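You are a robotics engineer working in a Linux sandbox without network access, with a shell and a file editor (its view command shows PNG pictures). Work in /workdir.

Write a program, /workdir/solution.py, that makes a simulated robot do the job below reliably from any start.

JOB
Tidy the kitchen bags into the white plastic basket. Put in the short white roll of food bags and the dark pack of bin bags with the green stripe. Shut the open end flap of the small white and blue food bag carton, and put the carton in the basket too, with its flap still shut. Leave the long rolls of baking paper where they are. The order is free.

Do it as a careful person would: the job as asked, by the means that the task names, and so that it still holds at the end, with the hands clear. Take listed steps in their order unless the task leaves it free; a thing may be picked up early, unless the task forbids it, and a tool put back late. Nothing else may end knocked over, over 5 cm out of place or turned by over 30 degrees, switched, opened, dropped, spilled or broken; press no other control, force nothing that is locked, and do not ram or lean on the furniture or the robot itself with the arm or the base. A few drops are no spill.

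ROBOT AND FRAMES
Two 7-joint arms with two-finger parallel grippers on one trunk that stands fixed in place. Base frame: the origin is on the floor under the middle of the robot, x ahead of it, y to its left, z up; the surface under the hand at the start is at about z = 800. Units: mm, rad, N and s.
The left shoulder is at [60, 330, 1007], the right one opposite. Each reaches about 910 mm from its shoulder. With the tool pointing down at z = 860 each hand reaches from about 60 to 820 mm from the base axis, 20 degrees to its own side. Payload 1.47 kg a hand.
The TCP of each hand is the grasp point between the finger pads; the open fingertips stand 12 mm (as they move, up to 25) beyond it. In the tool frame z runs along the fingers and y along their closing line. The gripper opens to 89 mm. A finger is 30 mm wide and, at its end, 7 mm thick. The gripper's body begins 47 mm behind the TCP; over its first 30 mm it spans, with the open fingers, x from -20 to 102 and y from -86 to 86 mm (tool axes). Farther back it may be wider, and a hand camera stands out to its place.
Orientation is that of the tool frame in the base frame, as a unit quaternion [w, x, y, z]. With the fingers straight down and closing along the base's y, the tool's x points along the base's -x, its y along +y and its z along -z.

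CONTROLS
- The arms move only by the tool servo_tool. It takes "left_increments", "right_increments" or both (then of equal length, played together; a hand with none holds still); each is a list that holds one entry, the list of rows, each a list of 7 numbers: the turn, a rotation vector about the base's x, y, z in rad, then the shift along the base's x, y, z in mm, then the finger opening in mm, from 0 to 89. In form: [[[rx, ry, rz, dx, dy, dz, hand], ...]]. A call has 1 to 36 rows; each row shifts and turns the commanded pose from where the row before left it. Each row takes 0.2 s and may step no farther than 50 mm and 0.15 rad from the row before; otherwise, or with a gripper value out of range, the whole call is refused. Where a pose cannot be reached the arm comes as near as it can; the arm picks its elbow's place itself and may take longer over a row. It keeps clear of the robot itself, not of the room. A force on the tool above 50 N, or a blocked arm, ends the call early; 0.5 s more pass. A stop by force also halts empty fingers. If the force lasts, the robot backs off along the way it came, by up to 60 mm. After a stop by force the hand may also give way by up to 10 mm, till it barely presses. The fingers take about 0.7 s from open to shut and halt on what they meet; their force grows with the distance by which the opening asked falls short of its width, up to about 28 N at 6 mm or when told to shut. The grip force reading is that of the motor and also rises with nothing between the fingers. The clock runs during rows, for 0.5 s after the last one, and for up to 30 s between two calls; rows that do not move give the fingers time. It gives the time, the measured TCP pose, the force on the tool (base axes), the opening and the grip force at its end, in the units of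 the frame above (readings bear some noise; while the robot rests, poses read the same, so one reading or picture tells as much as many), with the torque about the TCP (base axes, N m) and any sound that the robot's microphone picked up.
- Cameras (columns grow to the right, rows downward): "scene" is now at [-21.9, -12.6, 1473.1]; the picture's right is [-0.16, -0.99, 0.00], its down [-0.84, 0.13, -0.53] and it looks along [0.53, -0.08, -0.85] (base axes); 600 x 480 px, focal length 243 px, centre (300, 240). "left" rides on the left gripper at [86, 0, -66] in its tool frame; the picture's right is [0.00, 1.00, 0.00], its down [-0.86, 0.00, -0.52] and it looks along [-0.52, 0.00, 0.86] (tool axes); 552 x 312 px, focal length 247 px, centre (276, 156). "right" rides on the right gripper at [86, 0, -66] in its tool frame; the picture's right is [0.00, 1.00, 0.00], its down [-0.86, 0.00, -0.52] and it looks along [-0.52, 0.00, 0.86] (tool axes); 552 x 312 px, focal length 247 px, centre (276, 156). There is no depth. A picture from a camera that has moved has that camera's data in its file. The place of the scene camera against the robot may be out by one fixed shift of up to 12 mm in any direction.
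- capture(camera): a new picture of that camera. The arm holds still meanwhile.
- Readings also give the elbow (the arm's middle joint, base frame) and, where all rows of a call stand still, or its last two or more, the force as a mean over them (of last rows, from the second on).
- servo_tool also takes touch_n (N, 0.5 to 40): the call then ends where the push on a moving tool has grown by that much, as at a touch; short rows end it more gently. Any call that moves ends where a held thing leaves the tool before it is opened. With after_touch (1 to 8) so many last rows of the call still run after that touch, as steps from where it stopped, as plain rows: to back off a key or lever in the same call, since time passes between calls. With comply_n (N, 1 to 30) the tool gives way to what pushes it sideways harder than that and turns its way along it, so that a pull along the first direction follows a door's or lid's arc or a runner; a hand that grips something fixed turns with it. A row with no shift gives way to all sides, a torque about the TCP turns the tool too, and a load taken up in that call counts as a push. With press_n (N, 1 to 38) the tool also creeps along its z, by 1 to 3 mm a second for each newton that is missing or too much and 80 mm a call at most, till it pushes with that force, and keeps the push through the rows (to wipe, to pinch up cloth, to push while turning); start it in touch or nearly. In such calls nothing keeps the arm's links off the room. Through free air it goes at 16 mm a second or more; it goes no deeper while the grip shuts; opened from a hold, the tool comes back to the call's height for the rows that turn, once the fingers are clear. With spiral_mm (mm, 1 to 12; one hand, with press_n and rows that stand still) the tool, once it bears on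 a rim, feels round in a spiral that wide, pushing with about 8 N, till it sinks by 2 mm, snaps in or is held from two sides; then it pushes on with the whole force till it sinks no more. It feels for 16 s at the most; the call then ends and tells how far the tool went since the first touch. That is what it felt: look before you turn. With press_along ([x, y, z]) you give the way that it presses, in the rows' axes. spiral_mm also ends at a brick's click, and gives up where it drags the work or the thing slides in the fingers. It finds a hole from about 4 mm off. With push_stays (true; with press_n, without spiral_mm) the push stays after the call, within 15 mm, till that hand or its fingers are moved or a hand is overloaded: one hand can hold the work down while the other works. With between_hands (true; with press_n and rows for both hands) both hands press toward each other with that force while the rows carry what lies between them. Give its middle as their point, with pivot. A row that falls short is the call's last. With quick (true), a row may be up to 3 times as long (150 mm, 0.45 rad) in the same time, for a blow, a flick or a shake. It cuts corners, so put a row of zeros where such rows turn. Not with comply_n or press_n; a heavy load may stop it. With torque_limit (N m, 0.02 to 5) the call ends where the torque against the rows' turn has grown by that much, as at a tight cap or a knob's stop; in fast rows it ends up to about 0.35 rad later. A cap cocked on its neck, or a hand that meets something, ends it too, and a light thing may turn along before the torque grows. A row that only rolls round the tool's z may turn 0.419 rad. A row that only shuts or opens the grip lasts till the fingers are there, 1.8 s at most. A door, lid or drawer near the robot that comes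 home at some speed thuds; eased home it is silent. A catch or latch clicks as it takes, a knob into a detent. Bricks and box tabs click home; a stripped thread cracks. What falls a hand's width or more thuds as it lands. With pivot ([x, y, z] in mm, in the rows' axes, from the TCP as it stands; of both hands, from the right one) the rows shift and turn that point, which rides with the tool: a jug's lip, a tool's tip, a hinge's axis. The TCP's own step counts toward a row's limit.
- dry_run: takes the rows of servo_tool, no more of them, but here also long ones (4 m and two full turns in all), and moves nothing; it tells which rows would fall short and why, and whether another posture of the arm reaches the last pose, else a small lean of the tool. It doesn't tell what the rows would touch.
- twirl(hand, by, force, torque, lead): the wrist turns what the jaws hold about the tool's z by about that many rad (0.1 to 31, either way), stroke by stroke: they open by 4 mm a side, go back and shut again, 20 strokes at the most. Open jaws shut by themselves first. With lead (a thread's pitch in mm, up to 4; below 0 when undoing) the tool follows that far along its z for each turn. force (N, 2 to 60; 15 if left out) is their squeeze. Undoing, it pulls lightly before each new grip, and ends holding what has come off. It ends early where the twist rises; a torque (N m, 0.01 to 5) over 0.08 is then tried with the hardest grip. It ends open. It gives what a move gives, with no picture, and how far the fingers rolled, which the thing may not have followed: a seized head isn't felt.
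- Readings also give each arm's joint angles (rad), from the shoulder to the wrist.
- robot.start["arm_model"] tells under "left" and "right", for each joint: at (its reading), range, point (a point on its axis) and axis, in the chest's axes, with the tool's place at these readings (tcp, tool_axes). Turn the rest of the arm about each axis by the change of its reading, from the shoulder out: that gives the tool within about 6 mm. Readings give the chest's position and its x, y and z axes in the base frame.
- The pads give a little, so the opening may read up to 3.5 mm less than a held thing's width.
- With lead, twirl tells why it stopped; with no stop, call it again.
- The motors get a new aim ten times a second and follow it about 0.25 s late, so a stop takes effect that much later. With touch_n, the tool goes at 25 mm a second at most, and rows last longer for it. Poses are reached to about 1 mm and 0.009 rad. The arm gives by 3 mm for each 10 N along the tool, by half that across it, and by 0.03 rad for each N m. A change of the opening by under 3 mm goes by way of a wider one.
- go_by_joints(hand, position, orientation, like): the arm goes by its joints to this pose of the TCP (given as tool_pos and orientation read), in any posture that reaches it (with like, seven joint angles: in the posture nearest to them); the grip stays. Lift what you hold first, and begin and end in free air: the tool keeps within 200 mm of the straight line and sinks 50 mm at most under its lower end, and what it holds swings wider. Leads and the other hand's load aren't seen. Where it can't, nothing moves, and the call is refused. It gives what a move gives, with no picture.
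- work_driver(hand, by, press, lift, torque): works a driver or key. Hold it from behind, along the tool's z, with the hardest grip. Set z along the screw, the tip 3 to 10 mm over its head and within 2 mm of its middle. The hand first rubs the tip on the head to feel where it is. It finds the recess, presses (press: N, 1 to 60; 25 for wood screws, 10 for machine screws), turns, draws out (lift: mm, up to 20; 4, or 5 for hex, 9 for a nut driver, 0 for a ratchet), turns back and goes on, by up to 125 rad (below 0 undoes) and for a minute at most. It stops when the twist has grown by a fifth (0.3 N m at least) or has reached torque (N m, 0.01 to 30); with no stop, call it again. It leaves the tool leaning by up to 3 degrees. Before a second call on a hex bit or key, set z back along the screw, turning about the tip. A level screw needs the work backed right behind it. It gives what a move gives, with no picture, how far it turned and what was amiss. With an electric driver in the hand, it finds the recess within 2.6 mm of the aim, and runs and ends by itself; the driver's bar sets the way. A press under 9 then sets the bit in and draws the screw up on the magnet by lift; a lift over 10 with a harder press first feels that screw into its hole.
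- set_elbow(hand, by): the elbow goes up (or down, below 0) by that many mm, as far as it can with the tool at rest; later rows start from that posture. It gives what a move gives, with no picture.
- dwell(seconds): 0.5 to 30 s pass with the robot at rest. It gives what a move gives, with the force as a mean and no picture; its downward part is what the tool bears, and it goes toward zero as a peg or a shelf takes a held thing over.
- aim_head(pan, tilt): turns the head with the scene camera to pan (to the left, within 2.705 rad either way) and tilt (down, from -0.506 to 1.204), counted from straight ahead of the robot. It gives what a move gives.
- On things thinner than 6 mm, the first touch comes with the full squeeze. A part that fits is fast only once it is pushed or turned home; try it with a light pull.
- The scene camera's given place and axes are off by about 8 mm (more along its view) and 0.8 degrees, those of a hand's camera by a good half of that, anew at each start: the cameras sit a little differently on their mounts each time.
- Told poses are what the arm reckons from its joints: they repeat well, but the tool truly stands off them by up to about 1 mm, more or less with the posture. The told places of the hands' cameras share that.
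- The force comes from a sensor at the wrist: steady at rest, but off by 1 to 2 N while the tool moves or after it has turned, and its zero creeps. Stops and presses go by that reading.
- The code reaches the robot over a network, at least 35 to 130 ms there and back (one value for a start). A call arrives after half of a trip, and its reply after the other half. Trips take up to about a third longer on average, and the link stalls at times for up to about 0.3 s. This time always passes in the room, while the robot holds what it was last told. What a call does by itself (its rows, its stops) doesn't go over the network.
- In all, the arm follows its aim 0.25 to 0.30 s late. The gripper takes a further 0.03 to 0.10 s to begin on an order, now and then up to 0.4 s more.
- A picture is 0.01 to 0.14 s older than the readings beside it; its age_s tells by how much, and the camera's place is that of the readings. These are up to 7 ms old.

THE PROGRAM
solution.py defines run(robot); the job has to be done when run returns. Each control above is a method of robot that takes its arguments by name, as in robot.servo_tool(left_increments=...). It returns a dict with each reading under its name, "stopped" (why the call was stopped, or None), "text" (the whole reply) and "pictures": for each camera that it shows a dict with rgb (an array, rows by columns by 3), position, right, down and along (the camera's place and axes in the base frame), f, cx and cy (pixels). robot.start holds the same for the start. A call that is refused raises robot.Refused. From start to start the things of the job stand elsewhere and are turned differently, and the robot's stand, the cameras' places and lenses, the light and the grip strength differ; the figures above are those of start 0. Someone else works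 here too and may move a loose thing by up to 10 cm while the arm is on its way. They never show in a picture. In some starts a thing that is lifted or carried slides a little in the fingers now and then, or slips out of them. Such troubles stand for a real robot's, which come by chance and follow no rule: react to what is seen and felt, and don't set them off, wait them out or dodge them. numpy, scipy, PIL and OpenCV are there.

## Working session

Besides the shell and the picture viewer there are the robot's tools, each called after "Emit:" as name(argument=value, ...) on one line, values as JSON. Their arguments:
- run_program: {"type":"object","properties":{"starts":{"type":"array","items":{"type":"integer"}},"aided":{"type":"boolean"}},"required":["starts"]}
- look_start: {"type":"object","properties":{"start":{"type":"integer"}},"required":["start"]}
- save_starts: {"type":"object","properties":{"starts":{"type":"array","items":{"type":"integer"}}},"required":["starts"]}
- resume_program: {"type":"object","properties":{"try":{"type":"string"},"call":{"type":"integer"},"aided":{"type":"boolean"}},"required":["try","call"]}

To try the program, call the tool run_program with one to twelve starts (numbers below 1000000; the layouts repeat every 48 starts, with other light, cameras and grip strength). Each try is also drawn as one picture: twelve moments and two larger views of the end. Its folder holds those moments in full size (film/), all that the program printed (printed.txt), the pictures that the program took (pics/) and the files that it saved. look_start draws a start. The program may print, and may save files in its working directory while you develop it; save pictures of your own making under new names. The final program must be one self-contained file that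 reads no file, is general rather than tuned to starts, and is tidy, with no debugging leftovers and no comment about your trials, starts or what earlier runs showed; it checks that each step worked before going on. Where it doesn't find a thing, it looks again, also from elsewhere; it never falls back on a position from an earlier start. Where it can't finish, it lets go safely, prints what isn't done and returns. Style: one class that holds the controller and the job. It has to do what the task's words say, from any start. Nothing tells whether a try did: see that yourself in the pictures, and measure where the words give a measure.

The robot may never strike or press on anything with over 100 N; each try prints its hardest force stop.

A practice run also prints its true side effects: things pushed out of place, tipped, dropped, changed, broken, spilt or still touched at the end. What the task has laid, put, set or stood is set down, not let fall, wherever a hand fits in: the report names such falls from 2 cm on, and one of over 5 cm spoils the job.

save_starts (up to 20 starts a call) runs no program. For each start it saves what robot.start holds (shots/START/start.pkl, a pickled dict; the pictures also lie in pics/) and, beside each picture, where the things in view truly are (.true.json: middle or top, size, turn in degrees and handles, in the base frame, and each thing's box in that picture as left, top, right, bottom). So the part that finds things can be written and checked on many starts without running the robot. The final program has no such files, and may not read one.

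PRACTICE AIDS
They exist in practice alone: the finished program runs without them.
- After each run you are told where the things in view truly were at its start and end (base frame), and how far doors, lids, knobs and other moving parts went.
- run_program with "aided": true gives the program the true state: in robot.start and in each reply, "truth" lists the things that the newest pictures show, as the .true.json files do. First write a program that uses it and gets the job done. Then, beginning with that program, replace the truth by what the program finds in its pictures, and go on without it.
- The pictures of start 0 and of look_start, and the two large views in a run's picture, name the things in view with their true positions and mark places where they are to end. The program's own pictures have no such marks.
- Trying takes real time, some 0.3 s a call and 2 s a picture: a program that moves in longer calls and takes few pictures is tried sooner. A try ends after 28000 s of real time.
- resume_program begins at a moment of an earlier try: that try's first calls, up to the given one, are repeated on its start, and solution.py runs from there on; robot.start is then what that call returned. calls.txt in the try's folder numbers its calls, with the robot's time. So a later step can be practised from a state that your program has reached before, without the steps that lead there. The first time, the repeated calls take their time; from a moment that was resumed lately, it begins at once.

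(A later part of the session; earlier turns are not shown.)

```bash
cd /workdir/src; cat d_plan.py
```

```text
    # ---------------------------------------------------------------- planning

    @staticmethod
    def distance_to(thing, points):
        """The distance of points from the upright block that a thing takes up, flap included; below 0 inside."""
        local = (points - thing.pose[:3, 3]) @ thing.pose[:3, :3]
        flap = 0 if thing.hinge is None else 26
        out = np.stack([np.abs(local[..., 0] - flap) - flap, np.abs(local[..., 1]), local[..., 2]], -1) - thing.size / 2
        return np.linalg.norm(np.maximum(out, 0), axis=-1) + np.minimum(out.max(-1), 0)

    def room(self, points, but=()):
        """The least distance of a set of points (or of each set) from the known things and the arms' columns."""
        distances = [self.distance_to(thing, points) for name, thing in self.things.items() if name not in but]
        for hand in HANDS:
            distances.append(np.linalg.norm((points - self.shoulder(hand))[..., :2], axis=-1) - 80)
        return np.min(distances, axis=(0, -1))

    @staticmethod
    def shut(thing):
        """A thing as it is once its flap is shut."""
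        return Record(**{**vars(thing), "hinge": None})

    def body_points(self, thing):
        """Points over a thing's surface, in its own frame."""
        half = thing.size / 2
        if thing.name in ROUND:
            section = [level(k * np.pi / 4)[:2] * half[1] for k in range(8)]
        else:
            section = grid((-1, 0, 1), (-1, 0, 1)) * half[1:]
        points = np.array([[x, *yz] for x in np.linspace(-half[0], half[0], 7) for yz in section])
        if thing.hinge is None:
            return points
        return np.vstack([points, self.flap_points(thing, (0.5, 1), (-0.5, 0.5))])

    def raised(self, hand, pose, load=None):
        """A pose at carrying height over a given one, leaning outward as far as the reach calls for."""
        points = self.hand_points(60) if load is None else np.vstack([self.hand_points(60), load])
        outward = level(heading(pose[:3, 3] - self.shoulder(hand)))
        for lean in np.radians((0, 6, 12, 18, 25, 32, -8, -16)):
            over = frame(pose[:3, 3], pose[:3, 2], pose[:3, 0])
            over[:3, :3] = turn(np.cross(outward, Z), lean)[:3, :3] @ pose[:3, :3]
            over[2, 3] += max(CARRY_HEIGHT - apply(over, points)[:, 2].min(), 0)
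            if self.stretch(hand, over) < 630 and self.follows(hand, [pose, over]):
                return over
        return None

    def floor(self):
        """The frame of the basket's floor."""
        pose = self.things[BASKET].pose
        return pose @ shift(z=BASKET_FLOOR - pose[2, 3])

    def slot_costs(self, hand, thing, offset):
        """Costs and tool poses for laying a held thing in each slot, for each way to turn and tilt it."""
        body, tool = self.body_points(self.shut(thing)), np.linalg.inv(offset)
        fingers = self.hand_points(thing.size[1] + 8)
        fingers = apply(tool, np.vstack([fingers, fingers[fingers[:, 2] > -75] - Z * 25]))
        rolls = (0, 8, -8, 15, -15, 22, -22) + ((30, -30, 37, -37) if thing.name in ROUND else ())
        costs, poses = [], []
        for flip, roll in product((0, np.pi), rolls):
            lie = turn(Z, flip) @ turn(X, np.radians(roll))
            lie[2, 3] = -apply(lie, body)[:, 2].min()
            heights = apply(lie, fingers)[:, 2]
            cost = (roll / (28 if thing.name in ROUND else 16)) ** 2 + shortfall(heights.min(), 0, 8)
            for points, from_walls, from_contents, most in ((body, 11, 12, 25), (fingers[heights < SIZE[BASKET][2] + 10], 15, 8, 10)):
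                points = apply(SLOTS @ lie, points)
                walls = self.room_in_basket(points)
                cost += shortfall(walls, from_walls, 5) + 1e3 * (walls < 2)
                cost += np.minimum(shortfall(self.room_from_contents(points), from_contents, 7), most)
            poses.append(self.floor() @ SLOTS @ lie @ tool)
            costs.append(cost + self.strain(hand, shift(z=40) @ poses[-1]))
        return np.array(costs), np.array(poses)

    def later_costs(self, name):
        """For each slot that a thing may take, the least cost of then laying in the things still to come."""
        later = [other for other in ITEMS if other != name and other not in self.contents]
        halves = {each: np.abs(SLOTS[:, :2, :2]) @ SIZE[each][:2] / 2 for each in ITEMS}
        apart = np.abs(SLOTS[:, None, :2, 3] - SLOTS[:, :2, 3])

        def crowding(a, b):
            return np.minimum(shortfall((apart - halves[a][:, None] - halves[b]).max(-1), 24, 8), 20)

        costs = []
        for other in later:
            thing = self.make_thing(other, 0, 0, 0)
            offsets = [np.linalg.inv(shift(z=32 - thing.size[2] / 2) @ turn(Y, np.pi + pitch)) for pitch in (0, 0.25, 0.5)]
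            alone = np.min([self.slot_costs(self.basket_hand(), thing, offset)[0] for offset in offsets], axis=(0, 1))
            costs.append(np.minimum(alone, 40) + crowding(name, other))
        if len(later) == 2:
            return (costs[0][:, :, None] + costs[1][:, None] + crowding(*later)).min((1, 2))
        return costs[0].min(1) if later else 0.0

    def places_in_basket(self, hand, thing, offset, later_costs):
        """Costs and tool poses for setting a held thing down in the basket, cheapest first."""
        costs, poses = self.slot_costs(hand, thing, offset)
        costs = (costs + later_costs - np.min(later_costs)).ravel()
        order = np.argsort(costs)[:np.sum(costs < 1e3)]
        return costs[order], poses.reshape(-1, 4, 4)[order]

    def room_from_contents(self, points):
        """The least distance of each set of points from the things in the basket, in the frame of its floor."""
        if self.floor_room is None:
            return np.inf
        column, row = (np.clip((points[..., k] + half) / 2, 0, half).astype(int) for k, half in enumerate(FLOOR_MAP))
        return np.maximum(self.floor_room[row, column], points[..., 2] - SIZE[PACK][2]).min(-1)

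    @staticmethod
    def room_in_basket(points):
        """The least distance of each set of points from the basket's walls and rim, in the frame of its floor."""
        height = points[..., 2:] / (BASKET_RIM - BASKET_FLOOR)
        inside = BASKET_INSIDE[0] + np.minimum(height, 1) * (BASKET_INSIDE[1] - BASKET_INSIDE[0]) - np.abs(points[..., :2])
        inside = np.minimum(inside.min(-1), (inside.sum(-1) - 14) / np.sqrt(2))     # its corners are rounded
        return np.maximum(inside, points[..., 2] + BASKET_FLOOR - BASKET_RIM).min(-1)

    def first_way_down(self, hand, thing, offset, costs, poses):
        """The cheapest of the sorted poses that the arm can come down to: cost, pose, and the pose over it."""
        load = apply(offset, self.body_points(thing))
        failed = []
        for cost, pose in zip(costs, poses):
            if sum(np.abs(pose[:3, :3] - other[:3, :3]).max() < 0.01 for other in failed) > 2:
                continue
            over = self.raised(hand, shift(z=40) @ pose, load) if self.follows(hand, [pose]) else None
            if over is not None:
                return cost, pose, over
            failed.append(pose)
            if len(failed) > 40:
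                break
        return np.inf, None, None

    def grips(self, hand, thing):
        """The grips across a lying thing that leave room for the hand, cheapest first."""
        found = []
        width = thing.size[1]
        shut = self.hand_points(width)
        rolls = (0, 10, -10, 20, -20) if thing.name in ROUND else (0,)
        alongs = (0, 15, -15, 35, -35) + ((55, -55) if thing.name == CARTON else ())
        for opening in (min(width + 36, 89), width + 18):
            fingers = self.hand_points(opening)
            both = np.vstack([fingers, shut])
            for flip, pitch, roll in product((0, np.pi), (0, 10, -10, 20, -20, 30, -30, 40, -40, 50), rolls):
                rolled = thing.pose @ turn(X, np.radians(roll))
                lean = turn(Z, flip) @ turn(Y, np.pi + np.radians(pitch))
                low = apply(rolled @ lean, both)[:, 2].min() - (thing.pose[2, 3] - thing.size[2] / 2)
                rise = ((14 if thing.name == CARTON else 5) - low) / rolled[2, 2]
                if -apply(lean, shut)[:, 2].min() - rise < (8 if thing.name in ROUND else -8):
                    continue
                for along in alongs:
                    relative = shift(along * np.cos(flip), 0, rise) @ lean
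                    pose = rolled @ relative
                    room = self.room(apply(pose, np.vstack([fingers, fingers - Z * 30])))
                    from_lens = self.distance_to(thing, (pose @ self.lens[hand])[:3, 3])
                    cost = ((pitch / 30) ** 2 + (roll / 20) ** 2 + (along / 28) ** 2
                            + shortfall(room, 18, 8) + shortfall(from_lens, 35, 12)
                            + 0.5 * (pose[2, 0] < -0.1) + 0.7 * (flip != 0 and thing.hinge is not None)
                            + self.strain(hand, shift(z=40) @ pose))
                    if room > 3 and cost < 1e3:
                        found.append(Record(hand=hand, cost=cost, opening=opening, roll=np.radians(roll), pose=pose,
                                            offset=np.linalg.inv(relative), kind=(pitch, along)))
        return sorted(found, key=lambda grip: grip.cost)

    def workable(self, grip):
        poses = [grip.pose, grip.pose @ shift(z=-55), shift(z=40) @ grip.pose]
        return self.follows(grip.hand, poses) and self.raised(grip.hand, poses[2]) is not None

    def choose_grip(self, thing):
        """The best grip that can take a thing to the basket; else the best to bring it nearer; else None."""
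        options = []
        for hand in HANDS:
            failed = [grip.kind for grip in self.failed_grips
                      if grip.hand == hand and np.linalg.norm(gap(grip.pose, thing.pose)[1]) < 90]
            grips = [grip for grip in self.grips(hand, thing) if grip.kind not in failed]
            nearer = next((grip for grip in grips[:40] if self.workable(grip)), None)
            if nearer is None:
                continue
            detour = 40 if thing.name in self.brought_nearer else 10
            options.append((nearer.cost + detour + 6 * len(failed), len(options), False, nearer))
            if hand != self.basket_hand():
                continue
            later_costs, tried = self.later_costs(thing.name), set()
            for grip in grips:
                cost = grip.cost + 6 * len(failed)
                if grip.cost > 6 or cost + 0.7 > min(options)[0] or len(tried) > 11:
                    break
                if grip.kind not in tried and self.workable(grip):
                    tried.add(grip.kind)
                    ways = self.places_in_basket(hand, thing, grip.offset, later_costs)
                    cost += self.first_way_down(hand, self.shut(thing), grip.offset, *ways)[0]
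                    if thing.hinge is not None:
                        cost += min(way[0] for way in self.flap_ways(thing, grip.offset))
                    options.append((cost, len(options), True, grip))
        if not options:
            return None
        _, _, direct, grip = min(options)
        grip.direct = direct
        return grip

    def basket_hand(self):
        basket = self.things[BASKET].pose[:3, 3]
        return min(HANDS, key=lambda hand: np.linalg.norm(basket - self.shoulder(hand)))

    def middle_of_work(self):
        """The middle of the places where things lay, so surely a point over the counter."""
        return np.mean([pose[:3, 3] for pose in self.first_poses.values()], axis=0) * [1, 1, 0]

    def work_spots(self, reach):
        """Points round the middle of the work, and their costs."""
        steps = grid(np.arange(-reach, reach + 1, 30), np.arange(-reach, reach + 1, 30), (0,))
        steps = steps[np.linalg.norm(steps, axis=1) <= reach]
        return self.middle_of_work() + steps, (np.linalg.norm(steps, axis=1) / 110) ** 2

    def places_on_counter(self, hand, thing, offset):
        """Costs and tool poses for setting a held thing down within easy reach of the basket's hand."""
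        spots, spot_costs = self.work_spots(210)
        distance = np.linalg.norm((spots - self.shoulder(self.basket_hand()))[:, :2], axis=1)
        spot_costs += shortfall(-distance, -600, 40) + shortfall(distance, 330, 40)
        tool = np.linalg.inv(offset)
        points = np.vstack([self.body_points(thing), apply(tool, self.open_hand)[::2]])
        costs, poses = [], []
        for yaw in np.arange(12) * np.pi / 6:
            lie = np.repeat((shift(z=COUNTER + thing.size[2] / 2) @ turn(Z, yaw))[None], len(spots), 0)
            lie[:, :3, 3] += spots
            room = self.room(apply(lie, points), but=[thing.name])
            costs.append(spot_costs + shortfall(room, 70, 25) + 1e3 * (room < 15) + self.strain(hand, lie @ tool))
            poses.append(lie @ tool)
        costs, poses = np.concatenate(costs), np.vstack(poses)
        order = np.argsort(costs)[:np.sum(costs < 1e3)]
        return costs[order], poses[order]

    def touches(self, thing):
        """Ways to set the fingertips on a thing, astride it if it is round: cost, pose, opening, and which way is up."""
        if thing.name in ROUND:
            opening, height = 0.85 * thing.size[1], 0.26 * thing.size[2]
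            turns = product((0, 15, -15, 28, -28, 40, -40), (0, 180))
        else:
            opening, height = 30.0, thing.size[2] / 2
            turns = product((0,), range(0, 360, 20))
        for (roll, yaw), pitch in product(np.radians(list(turns)), np.radians((0, 12, 25, 33, 40, 46, 52))):
            top = thing.pose @ turn(X, roll) @ shift(z=height) @ turn(Z, yaw)
            pose = top @ turn(Y, np.pi + pitch) @ shift(15 * (pitch > 0), 0, -self.finger_tip(opening))
            yield pitch + 2 * abs(roll), pose, opening, top[:3, 2]

    def choose_draw(self, thing):
        """A way to draw a thing that cannot be gripped into the open, with the fingertips on top of it; or None."""
        body, middle = apply(thing.pose, self.body_points(thing)), thing.pose[:3, 3] * [1, 1, 0]
        shares = np.linspace(0, 1, 7)[:, None, None]
        ways = []
        for angle, length in product(np.radians(np.arange(0, 360, 15)), (80, 120, 160, 200)):
            way = length * level(heading(thing.pose[:, 0]) + angle)
            room = self.room(body + way * shares, but=[thing.name])
            left = min(np.linalg.norm((middle + way - self.shoulder(hand))[:2]) for hand in HANDS)
            cost = (shortfall(room.min(), min(room[0], 45), 12) + shortfall(room[-1], 60, 25) + shortfall(-left, -650, 40)
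                    + (np.linalg.norm(middle + way - self.middle_of_work()) / 250) ** 2 + length / 400
                    + (thing.name in ROUND) * 10 * np.sin(angle) ** 2)
            ways.append((cost, len(ways), way))
        options = []
        for touch_cost, pose, opening, up in self.touches(thing):
            points = apply(pose, self.hand_points(opening))
            for way_cost, _, way in sorted(ways)[:8]:
                room = self.room(np.vstack([points + way * shares, [points + 30 * up]]), but=[thing.name]).min()
                for hand in HANDS:
                    cost = touch_cost + way_cost + shortfall(room, 18, 8) + 1e3 * (room < 2) + self.strain(hand, pose)
                    options.append((cost, len(options), Record(hand=hand, pose=pose, opening=opening, up=up, way=way)))
        for cost, _, draw in sorted(options)[:200]:
            poses = [shift(*25 * draw.up) @ draw.pose, draw.pose, shift(*draw.way) @ draw.pose]
            if cost < 1e3 and self.follows(draw.hand, poses):
                return draw
        return None

    def way_out(self, thing):
        """The shortest level shift that takes a thing out from under the basket's rim."""
        basket, body = self.things[BASKET], apply(thing.pose, self.body_points(thing))
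        ways = [length * level(heading(basket.pose[:, 0]) + k * np.pi / 4) for length in range(0, 61, 12) for k in range(8)]
        return next((way for way in ways if self.distance_to(basket, body + way).min() > 8), ways[0])

    def flap_stroke(self, carton, pose, lean, twist):
        """Poses for shut fingertips that fold the flap of a carton at a pose: from beside it, over it, down and home."""
        out, hinge = pose[:3, 0], pose[:3, :3] @ carton.hinge
        fold = pose[:3, 3] + (out * carton.size[0] + hinge * (np.abs(carton.hinge) @ carton.size)) / 2
        inset, high = (-5, 72) if carton.flap > 120 else (27, 50)
        tips = [fold + out * a + hinge * b for a, b in ((95, high), (inset, high), (inset, 28), (29, 18), (29, -34), (-16, -34))]
        axis = -out * np.cos(lean) - hinge * np.sin(lean)
        return [frame(tip, axis, -hinge) @ turn(Z, twist) @ shift(z=-self.finger_tip(0)) for tip in tips]

    def flap_ways(self, carton, offset):
        """The ways for the free hand to meet a held carton's flap: cost, lean, twist, how far it reaches below."""
        holding, pushing = apply(np.linalg.inv(offset), self.hand_points(carton.size[1])), self.hand_points(0)
        for lean, twist in product(np.radians((45, 25, 0)), np.radians((0, 90, -90, 180))):
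            swept = np.vstack(apply(np.array(self.flap_stroke(carton, np.eye(4), lean, twist)), pushing))
            apart = cdist(swept, holding).min()
            cost = shortfall(apart, 30, 10) + 1e3 * (apart < 12) + 0.2 * abs(twist) + 2 * (0.8 - lean)
            yield cost, lean, twist, -swept[:, 2].min()

    def choose_flap_stroke(self, holder, carton, offset):
        """The pose to hold the carton at, and the lean and twist of the other hand that shuts its flap."""
        pusher = OTHER[holder]
        spots, spot_costs = self.work_spots(180)
        spot_costs += shortfall(self.distance_to(self.things[BASKET], spots + COUNTER * Z), 110, 60)
        tool = np.linalg.inv(offset)
        options = []
        for way_cost, lean, twist, below in self.flap_ways(carton, offset):
            stroke = self.flap_stroke(carton, np.eye(4), lean, twist)
            height = max(CARRY_HEIGHT + carton.size[2] / 2, BASKET_RIM + 20 + below)
            for yaw in np.arange(18) * np.pi / 9:
                at = np.repeat((shift(z=height) @ turn(Z, yaw))[None], len(spots), 0)
                at[:, :3, 3] += spots
                toward = self.shoulder(pusher) - spots
                cost = (spot_costs + (wrap(np.arctan2(toward[:, 1], toward[:, 0]) - yaw) / 0.7) ** 2
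                        + self.strain(holder, at @ tool) + self.strain(pusher, at @ stroke[-1]) + way_cost)
                options += [(cost[k], len(options) + n, at[k], lean, twist) for n, k in enumerate(np.argsort(cost)[:3])]
        for cost, _, at, lean, twist in sorted(options)[:300]:
            stroke = self.flap_stroke(carton, at, lean, twist)
            holding, pushing = self.last_posture(holder, [at @ tool]), self.last_posture(pusher, stroke)
            if cost < 1e3 and holding is not None and pushing is not None:
                apart = cdist(self.arm_points(holder, holding)[:-3], self.arm_points(pusher, pushing)[:-3]).min()
                if apart > 160 and self.room_on_way(pusher, stroke[0], Record(**{**vars(carton), "pose": at})) > 15:
                    return at, lean, twist
        raise RuntimeError("no way to reach the flap")

    def room_on_way(self, hand, pose, thing):
        """The least distance from a thing of an arm that goes to a pose by its joints."""
        way = np.linspace(self.joints(hand), self.inverse(hand, pose), 15)
        arm = np.array([self.arm_points(hand, joints) for joints in way])
        fingers = np.array([apply(self.forward(hand, joints)[0], self.hand_points(0)) for joints in way])
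        return min(self.distance_to(thing, arm).min() - 60, self.distance_to(thing, fingers).min())

    def view_cost(self, hand, thing, poses):
        """A cost for hand poses by how much of a thing the hand's camera misses, and how far and aslant it sees it."""
        points = apply(thing.pose, np.vstack([corners(thing.size + [50, 30, 0]), self.body_points(thing)[::-3] * 1.1]))
        lenses = poses @ self.lens[hand]
        rays = apply(np.linalg.inv(lenses), points)
        across, down = (rays[..., k] / np.maximum(rays[..., 2], 1) for k in (0, 1))
        missed = (np.abs(across) > 1.05) | (np.abs(down) > 0.58) | ((down > 0.15) & (np.abs(across) > 0.3))
        sight = thing.pose[:3, 3] - lenses[:, :3, 3]
        distance = np.linalg.norm(sight, axis=1)
        return 8 * missed.mean(1) + distance / 250 + 4 * (1 + sight[:, 2] / distance) + self.strain(hand, poses)

    def first_reachable(self, hand, poses, costs):
        points = self.open_hand
        for k in np.argsort(costs)[:60]:
            if costs[k] < 1e3 and self.room(apply(poses[k], points)) > 25 and self.follows(hand, [poses[k]]):
                return poses[k]
        raise RuntimeError("no pose to look from")

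    def view_from_above(self, hand, thing, elsewhere=False):
        """A hand pose on the way from the shoulder to a thing that shows all of it; if asked, not the present one."""
        sight = (thing.pose[:3, 3] - self.shoulder(hand)) * [1, 1, 0]
        distance, outward = np.linalg.norm(sight), unit(sight)
        heights = (1060, 1120, 1180) if thing.name == BASKET else (1000, 1050, 1100)
        poses = np.array([
            frame(self.shoulder(hand) * [1, 1, 0] + outward * max(distance - back, 250) + Z * height,
                  outward * np.sin(lean) - Z * np.cos(lean), outward) @ turn(Z, twist)
            for back, height, lean, twist in product((0, 50, 100, 150, 200, 260), heights, np.radians((0, 15, 30, 42)),
                                                     np.radians(np.arange(-150, 151, 30)))])
        moves = np.linalg.norm(((poses - self.tool(hand)) @ self.lens[hand])[:, :3, 3], axis=1)
        return self.first_reachable(hand, poses, self.view_cost(hand, thing, poses) + elsewhere * shortfall(moves, 100, 30))

    def view_into_basket(self, hand):
        """The pose from which the basket's floor was first seen, moved along with the basket; else any that shows it."""
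        basket = self.things[BASKET]
        if self.basket_view is not None and self.follows(hand, [basket.pose @ self.basket_view]):
            return basket.pose @ self.basket_view
        return self.view_from_above(hand, basket)

    def view_before_grip(self, grip, thing):
        """A pose a little back from a grip that shows the thing between the open fingers."""
        outward = level(heading(grip.pose[:3, 3] - self.shoulder(grip.hand)))
        poses, costs = [], []
        for aside, back, lean in product((-25, 0, 25, 50), (120, 160, 200), (0, 0.15, 0.3, 0.45)):
            pose = grip.pose.copy()
            pose[:3, :3] = turn(np.cross(outward, Z), lean)[:3, :3] @ pose[:3, :3]
            pose = pose @ shift(aside, 0, -back)
            pose[2, 3] += max(CARRY_HEIGHT - 10 - apply(pose, self.open_hand)[:, 2].min(), 0)
            poses.append(pose)
            costs.append(lean + abs(aside) / 200 + 1e3 * (not self.follows(grip.hand, [grip.pose, pose])))
        poses = np.array(poses)
        return self.first_reachable(grip.hand, poses, costs + self.view_cost(grip.hand, thing, poses))
```

```bash
cd /workdir/src; sed -n 1,260p e_job.py
```

```text
    # ---------------------------------------------------------------- moving

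    def call(self, control, **arguments):
        """Use a control and keep its readings; raises where a held thing has left the fingers."""
        reply = getattr(self.robot, control)(**arguments)
        self.state.update(reply)
        if "click" in str(reply.get("heard", "")):
            self.flap = "shut"
        if self.held and not self.grips_something(self.held.hand):
            if control != "dwell":
                self.call("dwell", seconds=1.0)
            else:
                name, self.held = self.held.thing.name, None
                self.slips += 1
                raise RuntimeError(f"the {name} slipped from the fingers")
        return reply

    def grips_something(self, hand):
        return self.width(hand) > 25 and self.squeeze(hand) > 2.0

    def look(self, camera):
        return self.make_view(camera, self.call("capture", camera=camera)["pictures"][camera])

    def slide(self, hand, *poses, step=30.0, **options):
        """Take the tool along straight lines through poses; returns why it stopped early, or None."""
        rows, last = [], self.tool(hand)
        for pose in poses:
            twist, offset = gap(last, pose)
            count = int(np.ceil(max(np.linalg.norm(offset) / step, np.linalg.norm(twist) / 0.1, 1)))
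            rows += [[*(twist / count).tolist(), *(offset / count).tolist(), float(self.opening[hand])]] * count
            last = pose
        for first in range(0, len(rows), 36):
            stopped = self.call("servo_tool", **{hand + "_increments": [rows[first:first + 36]]}, **options)["stopped"]
            if stopped:
                return stopped
        return None

    def is_at(self, hand, pose):
        twist, offset = gap(self.tool(hand), pose)
        return np.linalg.norm(offset) < 12 and np.linalg.norm(twist) < 0.08

    def go(self, hand, *poses):
        """Slide through free air, and check that the tool got there."""
        stopped = self.slide(hand, *poses)
        if stopped or not self.is_at(hand, poses[-1]):
            raise RuntimeError(f"the {hand} hand fell short: {stopped or 'out of reach'}")

    def set_opening(self, hand, opening):
        self.opening[hand] = opening
        self.slide(hand, self.tool(hand))

    def travel(self, hand, pose):
        """Go to a pose by the joints, so that the elbow stays up and the wrist keeps clear of its ends.

        Beside the robot the arm swings only while it is drawn in, since the room there is not known.
        """
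        goal = self.inverse(hand, pose)
        if goal is None:
            raise RuntimeError(f"the {hand} hand cannot reach a pose")
        stops = [self.joints(hand), goal]
        arms = [(end[:2, 3] - self.shoulder(hand)[:2]) * [1, SIDE[hand]] for end in (self.tool(hand), pose)]
        (near, far), k = sorted(arms, key=np.linalg.norm), int(np.linalg.norm(arms[1]) < np.linalg.norm(arms[0]))
        if heading(near) > max(heading(far), 0) + 0.5 and np.linalg.norm(far) > 400:
            swung = stops[k].copy()
            swung[0] -= (heading(near) - max(heading(far), 0)) * SIDE[hand] * self.models[hand].axes[0, 2]
            swung[6] = (stops[0][6] + goal[6]) / 2
            stops.insert(1, swung)
        for joints in [each for leg in zip(stops, stops[1:]) for each in self.route(hand, *leg)]:
            self.swing(hand, joints)

    def swing(self, hand, joints):
        """Go to a posture by the joints; where the robot refuses that, servo the tool along the same way."""
        pose = self.forward(hand, joints)[0]
        x, y, z, w = Rotation.from_matrix(pose[:3, :3]).as_quat().tolist()
        try:
            stopped = self.call("go_by_joints", hand=hand, position=pose[:3, 3].tolist(), orientation=[w, x, y, z],
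                                like=joints.tolist())["stopped"]
        except self.robot.Refused:
            self.go(hand, *(self.forward(hand, each)[0] for each in np.linspace(self.joints(hand), joints, 9)[1:]))
            return
        if stopped:
            raise RuntimeError(f"the {hand} arm was stopped: {stopped}")

    def route(self, hand, start, goal, depth=2):
        """Postures up to a goal, with more in between where the hand would sag or swing out wide."""
        points = self.open_hand
        if self.held and self.held.hand == hand:
            points = np.vstack([points, apply(self.held.offset, self.body_points(self.held.thing))])
        tools = np.array([self.forward(hand, joints)[0] for joints in np.linspace(start, goal, 9)])
        lowest = apply(tools, points)[..., 2].min(1)
        sag = min(lowest[0], lowest[-1], CARRY_HEIGHT) - lowest.min()
        shoulder = self.shoulder(hand)
        chord = (tools[0, :3, 3] + tools[-1, :3, 3]) / 2
        radius, wanted = (np.linalg.norm((point - shoulder)[:2]) for point in (tools[4, :3, 3], chord))
        wanted = max(wanted, 380)
        if depth == 0 or (sag < 8 and radius < wanted + 35):
            return [goal]
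        middle = tools[4].copy()
        middle[:2, 3] = shoulder[:2] + (middle[:2, 3] - shoulder[:2]) * min(wanted / radius, 1)
        middle[2, 3] += max(sag, 0) + 5
        between = self.inverse(hand, middle, (start + goal) / 2)
        if between is None:
            return [goal]
        return self.route(hand, start, between, depth - 1) + self.route(hand, between, goal, depth - 1)

    def rise(self, hand):
        """Bring the hand and its load up to carrying height."""
        pose = self.tool(hand)
        load = apply(self.held.offset, self.body_points(self.held.thing)) if self.held and self.held.hand == hand else None
        points = self.hand_points(60) if load is None else np.vstack([self.hand_points(60), load])
        missing = CARRY_HEIGHT - apply(pose, points)[:, 2].min()
        if missing > 15:
            first = shift(z=min(missing, 40)) @ pose
            over = self.raised(hand, first, load)
            self.slide(hand, first, shift(z=missing) @ pose if over is None else over)

    def perch(self, hand, azimuth=65, gaze=-55):
        """A high pose near the shoulder; the angles, in degrees outward, turn the arm and the camera's gaze."""
        azimuth, gaze = np.radians([azimuth, gaze]) * SIDE[hand]
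        return frame(self.shoulder(hand) * [1, 1, 0] + level(azimuth) * 270 + Z * 1200, -Z, -level(gaze))

    def park(self, hand):
        if not self.is_at(hand, self.perch(hand)):
            self.rise(hand)
            self.travel(hand, self.perch(hand))

    # ---------------------------------------------------------------- looking for things

    def views(self):
        """Pictures of the counter from more and more places."""
        for hand in HANDS:
            self.park(hand)
        yield [self.look(camera) for camera in ("scene", *HANDS)]
        for azimuth, gaze in ((65, 20), (10, -25), (75, 100), (-35, -70)):
            for hand in HANDS:
                self.travel(hand, self.perch(hand, azimuth, gaze))
                view = self.look(hand)
                self.park(hand)
                yield [view]

    def sighting(self, fits, least):
        """The best of some (view, fit) pairs; a fit counts for more where another view bears it out."""
        fits = [(view, thing) for view, thing in fits if thing.score > 0.6 and thing.seen > 0.4
                and all(self.distance_to(other, thing.pose[:3, 3]) > 5 for other in self.things.values())]
        best = None
        for view, thing in fits:
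            middle = thing.pose[:3, 3]
            support = max((self.merit(other) for elsewhere, other in fits
                           if elsewhere is not view and np.linalg.norm(other.pose[:3, 3] - middle) < 60), default=0.0)
            in_vain = sum(name == thing.name and np.linalg.norm(middle - place) < 50 for name, place in self.misses)
            weight = (thing.score * min(thing.seen + 0.25, 1) + 0.3 * support - 0.1 * in_vain
                      + 0.1 * (0.8 - np.linalg.norm(middle - view.position) / 1000))
            if weight > least:
                best, least = thing, weight
        return best

    def search(self, wanted):
        """Look over the counter till a thing is found, and note all others on the way."""
        fits = {name: [] for name in (BASKET, PAPER, CARTON, ROLL, PACK) if name not in self.contents}
        for views in self.views():
            for name in [name for name in fits if name not in self.things]:
                fits[name] += [(view, thing) for view in views for thing in self.detect(view, name)]
                self.note(self.sighting(fits[name], 0.85))
            if wanted in self.things:
                return
        self.note(self.sighting(fits[wanted], 0.6))
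        if wanted not in self.things:
            raise RuntimeError(f"the {wanted} could not be found")

    def note(self, thing):
        if thing is not None:
            first = self.first_poses.setdefault(thing.name, thing.pose)
            if thing.hinge is None and thing.pose[:3, 0] @ first[:3, 0] < 0:
                thing.pose = thing.pose @ turn(Z, np.pi)
            self.things[thing.name] = thing

    def look_closely(self, hand, name):
        """Fit a thing anew in the hand's camera, near where it was last seen; returns it and the view."""
        before = self.things[name]
        for again in (False, True):
            if again:
                self.travel(hand, self.view_from_above(hand, before, elsewhere=True))
            view = self.look(hand)
            fits = [self.fit(view, name, *before.pose[:2, 3], heading(before.pose[:, 0]), close=True)]
            if fits[0].score < 0.9 or name == PACK:
                fits += self.detect(view, name, before.pose[:3, 3])
            thing = max(fits, key=self.merit)
            if thing.score > (0.58 if again else 0.66) and thing.seen > 0.4:
                if thing.hinge is None and thing.pose[:3, 0] @ before.pose[:3, 0] < 0:
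                    thing.pose = thing.pose @ turn(Z, np.pi)
                self.things[name] = thing
                return thing, view
        self.misses.append((name, self.things.pop(name).pose[:3, 3]))
        raise RuntimeError(f"the {name} is not where it was seen")

    def look_into_basket(self):
        """Measure where the basket stands, and return the look of its floor, each time from the same side."""
        hand = self.basket_hand()
        self.park(OTHER[hand])
        for _ in range(3):
            before = self.things[BASKET]
            self.travel(hand, self.view_into_basket(hand))
            basket, view = self.look_closely(hand, BASKET)
            if basket.seen > 0.7 and np.linalg.norm(gap(before.pose, basket.pose)[1]) < 50:
                break
        if self.basket_view is None:
            self.basket_view = np.linalg.inv(basket.pose) @ self.tool(hand)
        elif not self.is_at(hand, self.view_into_basket(hand)):
            self.travel(hand, self.view_into_basket(hand))
            view = self.look(hand)
        self.basket_sure = True
        return self.floor_look(view)

    def check_arrival(self, name, laid=None):
        """Count a thing as in the basket if its floor looks changed where the thing was laid, or else more covered."""
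        look = self.look_into_basket()
        empty, last = self.floor_looks[0], self.floor_looks[-1]
        covered = self.changes(look, empty)
        rows, columns = np.indices(covered.shape)
        points = 2.0 * np.stack([columns, rows, 0 * rows], -1) - [*FLOOR_MAP, 0]
        where_laid = laid and np.mean(np.abs(self.difference(look, last))[self.distance_to(laid, points) < 0] > 0.08) > 0.35
        if where_laid or 4 * (covered.sum() - self.changes(last, empty).sum()) > 0.25 * SIZE[name][0] * SIZE[name][1]:
            self.contents[name] = laid
            self.floor_looks.append(look)
            for thing in filter(None, self.contents.values()):
                covered |= self.distance_to(thing, points) < 0
            self.floor_room = 2 * (distance_transform_edt(~covered) - distance_transform_edt(covered))

    # ---------------------------------------------------------------- the steps of the job

    def pick_up(self, name):
        """Grip a thing and lift it; returns whether this grip can take it to the basket."""
        for _ in range(8):
            grip = self.choose_grip(self.things[name])
            if grip is None:
                self.draw_nearer(name)
                continue
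            try:
                if self.reach_for(name, grip):
                    self.take(self.things[name], grip)
                    break
            except RuntimeError:
                self.failed_grips.append(grip)
                raise
        else:
            raise RuntimeError(f"no grip on the {name}")
        way = self.way_out(self.held.thing)
        if way.any():
            self.slide(grip.hand, shift(*way + 6 * Z) @ self.tool(grip.hand), step=12)
        self.rise(grip.hand)
        return grip.direct

    def reach_for(self, name, grip):
        """Bring the open fingers just over a grip, looking on the way; returns whether the grip still suits."""
        hand = grip.hand
        self.park(OTHER[hand])
        for second in (False, True):
            thing = self.things[name]
            self.travel(hand, self.view_before_grip(grip, thing))
            seen, _ = self.look_closely(hand, name)
```

```bash
cd /workdir/src; sed -n 261,500p e_job.py
```

```text
            twist, offset = gap(thing.pose, seen.pose)
            same = np.array_equal(seen.hinge, thing.hinge) and np.array_equal(seen.size, thing.size)
            if not same or np.linalg.norm(offset) > 30 or np.linalg.norm(twist) > 0.12:
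                return False
            grip.pose = seen.pose @ np.linalg.inv(thing.pose) @ grip.pose
            if not self.workable(grip):
                return False
            if np.linalg.norm(gap(self.tool(hand), grip.pose)[0]) > 0.5:
                self.travel(hand, self.raised(hand, shift(z=40) @ grip.pose))
            self.opening[hand] = grip.opening
            self.go(hand, grip.pose @ shift(z=-55))
            if second or self.lies_below(hand, seen):
                return True
            self.opening[hand] = 89.0
            self.rise(hand)

    def lies_below(self, hand, thing):
        """Whether a last picture, from just over a thing, still shows it where it was measured."""
        view = self.look(hand)
        if thing.name == PACK:
            seen = self.fit_pack(view, *thing.pose[:2, 3], heading(thing.pose[:, 0]))
        else:
            seen = self.fit_outline(view, Record(**vars(thing)))
        twist, offset = gap(np.eye(4), np.linalg.inv(thing.pose) @ seen.pose)
        return seen.score > 0.5 and abs(offset[0]) < 25 and abs(offset[1]) < 7 and abs(twist[2]) < 0.12

    def take(self, thing, grip):
        hand = grip.hand
        if self.slide(hand, grip.pose, step=10, touch_n=6):
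            self.go(hand, grip.pose @ shift(z=-55))
            raise RuntimeError(f"the fingers met something on the way down to the {thing.name}")
        if thing.name == CARTON:
            self.pinch_carton(hand)
        else:
            self.set_opening(hand, 0.0)
        if not self.grips_something(hand) or not thing.size[1] - 14 < self.width(hand) < thing.size[1] + 13:
            self.let_go(hand, grip.opening)
            raise RuntimeError(f"the fingers did not close round the {thing.name}")
        self.held = Record(hand=hand, view=self.look(hand), tool=self.tool(hand), width=self.width(hand),
                           thing=self.things.pop(thing.name), gripped=grip.offset, offset=grip.offset)

    def pinch_carton(self, hand):
        """Feel for the carton lying flat, dented or on its side, and squeeze it by 3 mm only, since more crushes it."""
        _, width, height = SIZE[CARTON]
        for opening in (width - 3.5, width - 6.5, height - 3.5):
            self.set_opening(hand, opening)
            if self.squeeze(hand) > 0.35:
                break
        if 0.35 < self.squeeze(hand) < 4:
            self.set_opening(hand, self.width(hand) - 3.2)

    def check_hold(self):
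        """Measure anew how the held thing sits in the fingers; returns by how much it has swung."""
        swing, self.held.offset = self.slippage(self.held, self.look(self.held.hand))
        return abs(swing)

    def let_go(self, hand, opening):
        """Open the fingers, draw them back along their length and rise."""
        self.held = None
        self.set_opening(hand, opening)
        self.slide(hand, self.tool(hand) @ shift(z=-35), step=18)
        self.rise(hand)
        self.set_opening(hand, 89.0)

    def draw_nearer(self, name):
        """Slide a thing that is too far off or too hemmed in for a grip into the open."""
        draw = self.choose_draw(self.things[name])
        if draw is None:
            raise RuntimeError(f"the {name} is out of reach")
        hand = draw.hand
        self.park(OTHER[hand])
        self.travel(hand, self.view_before_grip(draw, self.things[name]))
        thing, _ = self.look_closely(hand, name)
        draw = self.choose_draw(thing)
        if draw is None or draw.hand != hand or self.choose_grip(thing) is not None:
            return
        if np.linalg.norm(gap(self.tool(hand), draw.pose)[0]) > 0.5:
            self.travel(hand, self.view_before_grip(draw, thing))
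        self.set_opening(hand, draw.opening)
        self.go(hand, shift(*25 * draw.up) @ draw.pose)
        if self.slide(hand, shift(*-10 * draw.up) @ draw.pose, step=5, touch_n=2.5):
            touch = self.tool(hand)
            self.slide(hand, *[touch] * 5, shift(*draw.way / 30) @ touch, shift(*draw.way) @ touch,
                       step=10, press_n=4, press_along=[0, 0, -1])
            thing.pose = shift(*draw.way) @ thing.pose
        self.rise(hand)
        self.set_opening(hand, 89.0)

    def shut_flap(self):
        """Fold the held carton's flap with the other hand's fingertips till its tab clicks home."""
        holder, carton = self.held.hand, self.held.thing
        pusher = OTHER[holder]
        pose, lean, twist = self.choose_flap_stroke(holder, carton, self.held.offset)
        self.travel(holder, pose @ np.linalg.inv(self.held.offset))
        self.set_opening(pusher, 0.0)
        for first in (True, False):
            if self.check_hold() > 0.3:
                break
            self.slide(holder, pose @ np.linalg.inv(self.held.offset))
            beside, *over, past, home = self.flap_stroke(carton, self.tool(holder) @ self.held.offset, lean, twist)
            if first:
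                self.travel(pusher, beside)
            if self.flap == "open":
                self.flap = "pushed"
            self.go(pusher, over[0])
            if not self.slide(pusher, *over[1:], past, step=10, touch_n=4):
                self.slide(pusher, home, step=5, touch_n=3)
            self.go(pusher, shift(*gap(home, past)[1] * 2) @ self.tool(pusher), beside)
            if self.flap == "shut":
                carton.hinge = None
                break
        self.park(pusher)
        self.set_opening(pusher, 89.0)

    def set_down(self, pose, over):
        """Lower the held thing toward a tool pose till it bears; returns the height left, or None if it never did."""
        hand = self.held.hand
        self.travel(hand, over)
        if not self.slide(hand, shift(z=40) @ pose, step=10, touch_n=4):
            if not self.slide(hand, shift(z=-15) @ pose, step=5, touch_n=2.5):
                return None
        return self.tool(hand)[2, 3] - pose[2, 3]

    def put_on_counter(self):
        """Lay the held thing where the basket's hand can take it well."""
        hand, thing, gripped = self.held.hand, self.held.thing, self.held.gripped
        swing = self.check_hold()
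        self.rise(hand)
        _, pose, over = self.first_way_down(hand, thing, self.held.offset, *self.places_on_counter(hand, thing, gripped))
        if pose is None:
            raise RuntimeError(f"no free place for the {thing.name}")
        height = self.set_down(pose, over)
        if height is None:
            raise RuntimeError(f"the {thing.name} met no counter")
        if height > 18 and max(swing, self.check_hold()) > 0.15:
            self.lay_flat(pose, height)
        lie = self.tool(hand) @ gripped
        self.things[thing.name] = self.make_thing(thing.name, *lie[:2, 3], heading(lie[:, 0]),
                                                  thing.size[1] < thing.size[2], thing.hinge, thing.flap)
        self.brought_nearer.add(thing.name)
        self.let_go(hand, min(thing.size[1] + 20, 89))

    def lay_flat(self, pose, height):
        """Draw a thing that has swung in the fingers away from the end it stands on, pressing it down lightly."""
        hand, thing = self.held.hand, self.held.thing
        hanging, lying = (apply(pose @ offset, corners(thing.size * [1, 0, 1])) for offset in (self.held.offset, self.held.gripped))
        way = (hanging - lying)[np.argmin(hanging[:, 2])] * [1, 1, 0]
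        rows = max(height / 3, 6)
        self.slide(hand, shift(*way) @ self.tool(hand), step=np.linalg.norm(way) / rows + 0.01, press_n=6, press_along=[0, 0, -1])
        self.slide(hand, shift(z=pose[2, 3] - self.tool(hand)[2, 3]) @ self.tool(hand), step=5, touch_n=3)

    def put_in_basket(self):
        """Set the held thing down in the basket; returns it as it lies in the frame of the floor."""
        hand, thing, offset = self.held.hand, self.held.thing, self.held.offset
        places = self.places_in_basket(hand, thing, offset, self.later_costs(thing.name))
        _, pose, over = self.first_way_down(hand, thing, offset, *places)
        if pose is None:
            raise RuntimeError(f"no place in the basket for the {thing.name}")
        height = self.set_down(pose, over)
        if height is None or height > 48 or (height > 18 and self.check_hold() > 0.2):
            self.basket_sure = False
            raise RuntimeError(f"the {thing.name} did not come to rest in the basket")
        lie = np.linalg.inv(self.floor()) @ self.tool(hand) @ offset
        thing.pose = shift(*lie[:2, 3]) @ turn(Z, heading(lie[:, 0]))
        self.let_go(hand, self.held.width + 11)
        return thing

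    def clear_hands(self):
        """Lay down what is held, and have both hands open and up."""
        for hand in HANDS:
            self.rise(hand)
        if self.held:
            self.park(OTHER[self.held.hand])
            self.put_on_counter()
        for hand in HANDS:
            if self.opening[hand] != 89:
                self.set_opening(hand, 89.0)

    def tidy(self, name):
        """One go at bringing a thing into the basket."""
        self.clear_hands()
        if BASKET not in self.things:
            self.basket_sure = False
            self.search(BASKET)
        if not self.basket_sure:
            look = self.look_into_basket()
            self.floor_looks = self.floor_looks or [look]
        if name not in self.things and name in self.first_poses:
            self.check_arrival(name)
            if name in self.contents:
                return
        if name not in self.things:
            self.search(name)
        direct = self.pick_up(name)
        if direct and self.held.thing.hinge is not None:
            self.shut_flap()
        if name == CARTON and self.held.thing.hinge is None:
            self.flap = "shut"
        if direct and self.held.thing.hinge is None:
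            self.check_arrival(name, self.put_in_basket())
        else:
            self.put_on_counter()

    def attempt(self, step, *arguments):
        """Run a step; returns whether it went without a setback."""
        try:
            step(*arguments)
        except (RuntimeError, self.robot.Refused) as setback:
            print(f"Setback: {setback}.")
            return False
        return True

    def give_up_hold(self):
        """Lower what is held straight down till it bears, and let go."""
        hand = self.held.hand
        self.slide(hand, shift(z=COUNTER - self.tool(hand)[2, 3]) @ self.tool(hand), step=10, touch_n=3)
        self.let_go(hand, self.held.width + 11)

    def run(self):
        for name in ITEMS * 2:
            self.slips = 0
            for goes in range(12):
                if name in self.contents or goes - self.slips > 3:
                    break
                self.attempt(self.tidy, name)
        if not self.attempt(self.clear_hands) and self.held:
            self.attempt(self.give_up_hold)
        for hand in HANDS:
            self.attempt(self.park, hand)
        for name in ITEMS:
            if name not in self.contents:
                print(f"Not done: the {name} is not in the basket.")
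        if self.flap != "shut":
            print("Not done: the carton's flap is not shut.")


def run(robot):
    Tidier(robot).run()
```

```bash
cd /workdir/src; awk 'length>120 {print FILENAME":"FNR":"length": "$0}' *.py
```

```text
b_kin.py:80:122:         return np.vstack([points[0] - Z * 230, points[0] - Z * 90, points[1] - out_upper * 40, points[1] + out_upper * 55,
b_kin.py:122:121:             joints[6] = np.arctan2(twist[1, 0] - twist[0, 1], twist[0, 0] + twist[1, 1]) * np.sign(axes[6] @ tool[:3, 2])
b_kin.py:133:121:                 return joints if inside.all() and joints[3] > 0.72 and joints[5] > 0.1 and abs(joints[4]) < 2.2 else None
b_kin.py:145:121:         return np.linalg.norm(wrist - 76 * sideways / (np.linalg.norm(sideways, axis=-1, keepdims=True) + 1e-6), axis=-1)
b_kin.py:169:123:         chain = np.vstack([self.arm_chain(hand, joints), apply(self.forward(hand, joints)[0], np.array([[25, 0, -70.0]]))])
c_see.py:69:122:         return (X * thing.size[0] + hinge * length) / 2 + shares[:, :1] * length * out + shares[:, 1:] * fold * thing.size
c_see.py:160:124:         light, colour, clear = (cv2.remap(m, pixels, None, cv2.INTER_LINEAR) for m in (view.light, view.colour, view.clear))
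c_see.py:253:121:             self.top_view(view, image, top, 170, 0.42 * carton.size[1]) for image in (view.blue, view.light, view.clear))
c_see.py:310:126:             self.top_view(view, image, roll.pose, roll.size[0] / 2 - 22, 10) for image in (view.light, view.blue, view.clear))
c_see.py:325:121:             white = np.mean(cv2.blur(light, (7, 7))[clear >= clear.max()] > 0.5) + 0.3 * (close or PACK in self.contents)
c_see.py:353:126:         fits = [self.fit(view, name, *place, close) for place in self.proposals(view, name, region, 4 if near is None else 2)]
c_see.py:386:129:         grey, clear = (self.top_view(view, image, plane, *FLOOR_MAP)[0] for image in (view.grey * (1 - view.colour), view.clear))
c_see.py:404:122:                 differs = cv2.morphologyEx(differs, operation, cv2.getStructuringElement(cv2.MORPH_ELLIPSE, (size, size)))
d_plan.py:64:134:             for points, from_walls, from_contents, most in ((body, 11, 12, 25), (fingers[heights < SIZE[BASKET][2] + 10], 15, 8, 10)):
d_plan.py:85:123:             offsets = [np.linalg.inv(shift(z=32 - thing.size[2] / 2) @ turn(Y, np.pi + pitch)) for pitch in (0, 0.25, 0.5)]
d_plan.py:110:123:         inside = BASKET_INSIDE[0] + np.minimum(height, 1) * (BASKET_INSIDE[1] - BASKET_INSIDE[0]) - np.abs(points[..., :2])
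d_plan.py:229:121:         """Ways to set the fingertips on a thing, astride it if it is round: cost, pose, opening, and which way is up."""
d_plan.py:250:122:             cost = (shortfall(room.min(), min(room[0], 45), 12) + shortfall(room[-1], 60, 25) + shortfall(-left, -650, 40)
d_plan.py:271:124:         ways = [length * level(heading(basket.pose[:, 0]) + k * np.pi / 4) for length in range(0, 61, 12) for k in range(8)]
d_plan.py:275:121:         """Poses for shut fingertips that fold the flap of a carton at a pose: from beside it, over it, down and home."""
d_plan.py:279:129:         tips = [fold + out * a + hinge * b for a, b in ((95, high), (inset, high), (inset, 28), (29, 18), (29, -34), (-16, -34))]
d_plan.py:354:124:         return self.first_reachable(hand, poses, self.view_cost(hand, thing, poses) + elsewhere * shortfall(moves, 100, 30))
d_plan.py:357:121:         """The pose from which the basket's floor was first seen, moved along with the basket; else any that shows it."""
e_job.py:109:123:         load = apply(self.held.offset, self.body_points(self.held.thing)) if self.held and self.held.hand == hand else None
e_job.py:221:124:         where_laid = laid and np.mean(np.abs(self.difference(look, last))[self.distance_to(laid, points) < 0] > 0.08) > 0.35
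e_job.py:389:121:         _, pose, over = self.first_way_down(hand, thing, self.held.offset, *self.places_on_counter(hand, thing, gripped))
e_job.py:406:132:         hanging, lying = (apply(pose @ offset, corners(thing.size * [1, 0, 1])) for offset in (self.held.offset, self.held.gripped))
e_job.py:409:130:         self.slide(hand, shift(*way) @ self.tool(hand), step=np.linalg.norm(way) / rows + 0.01, press_n=6, press_along=[0, 0, -1])
```

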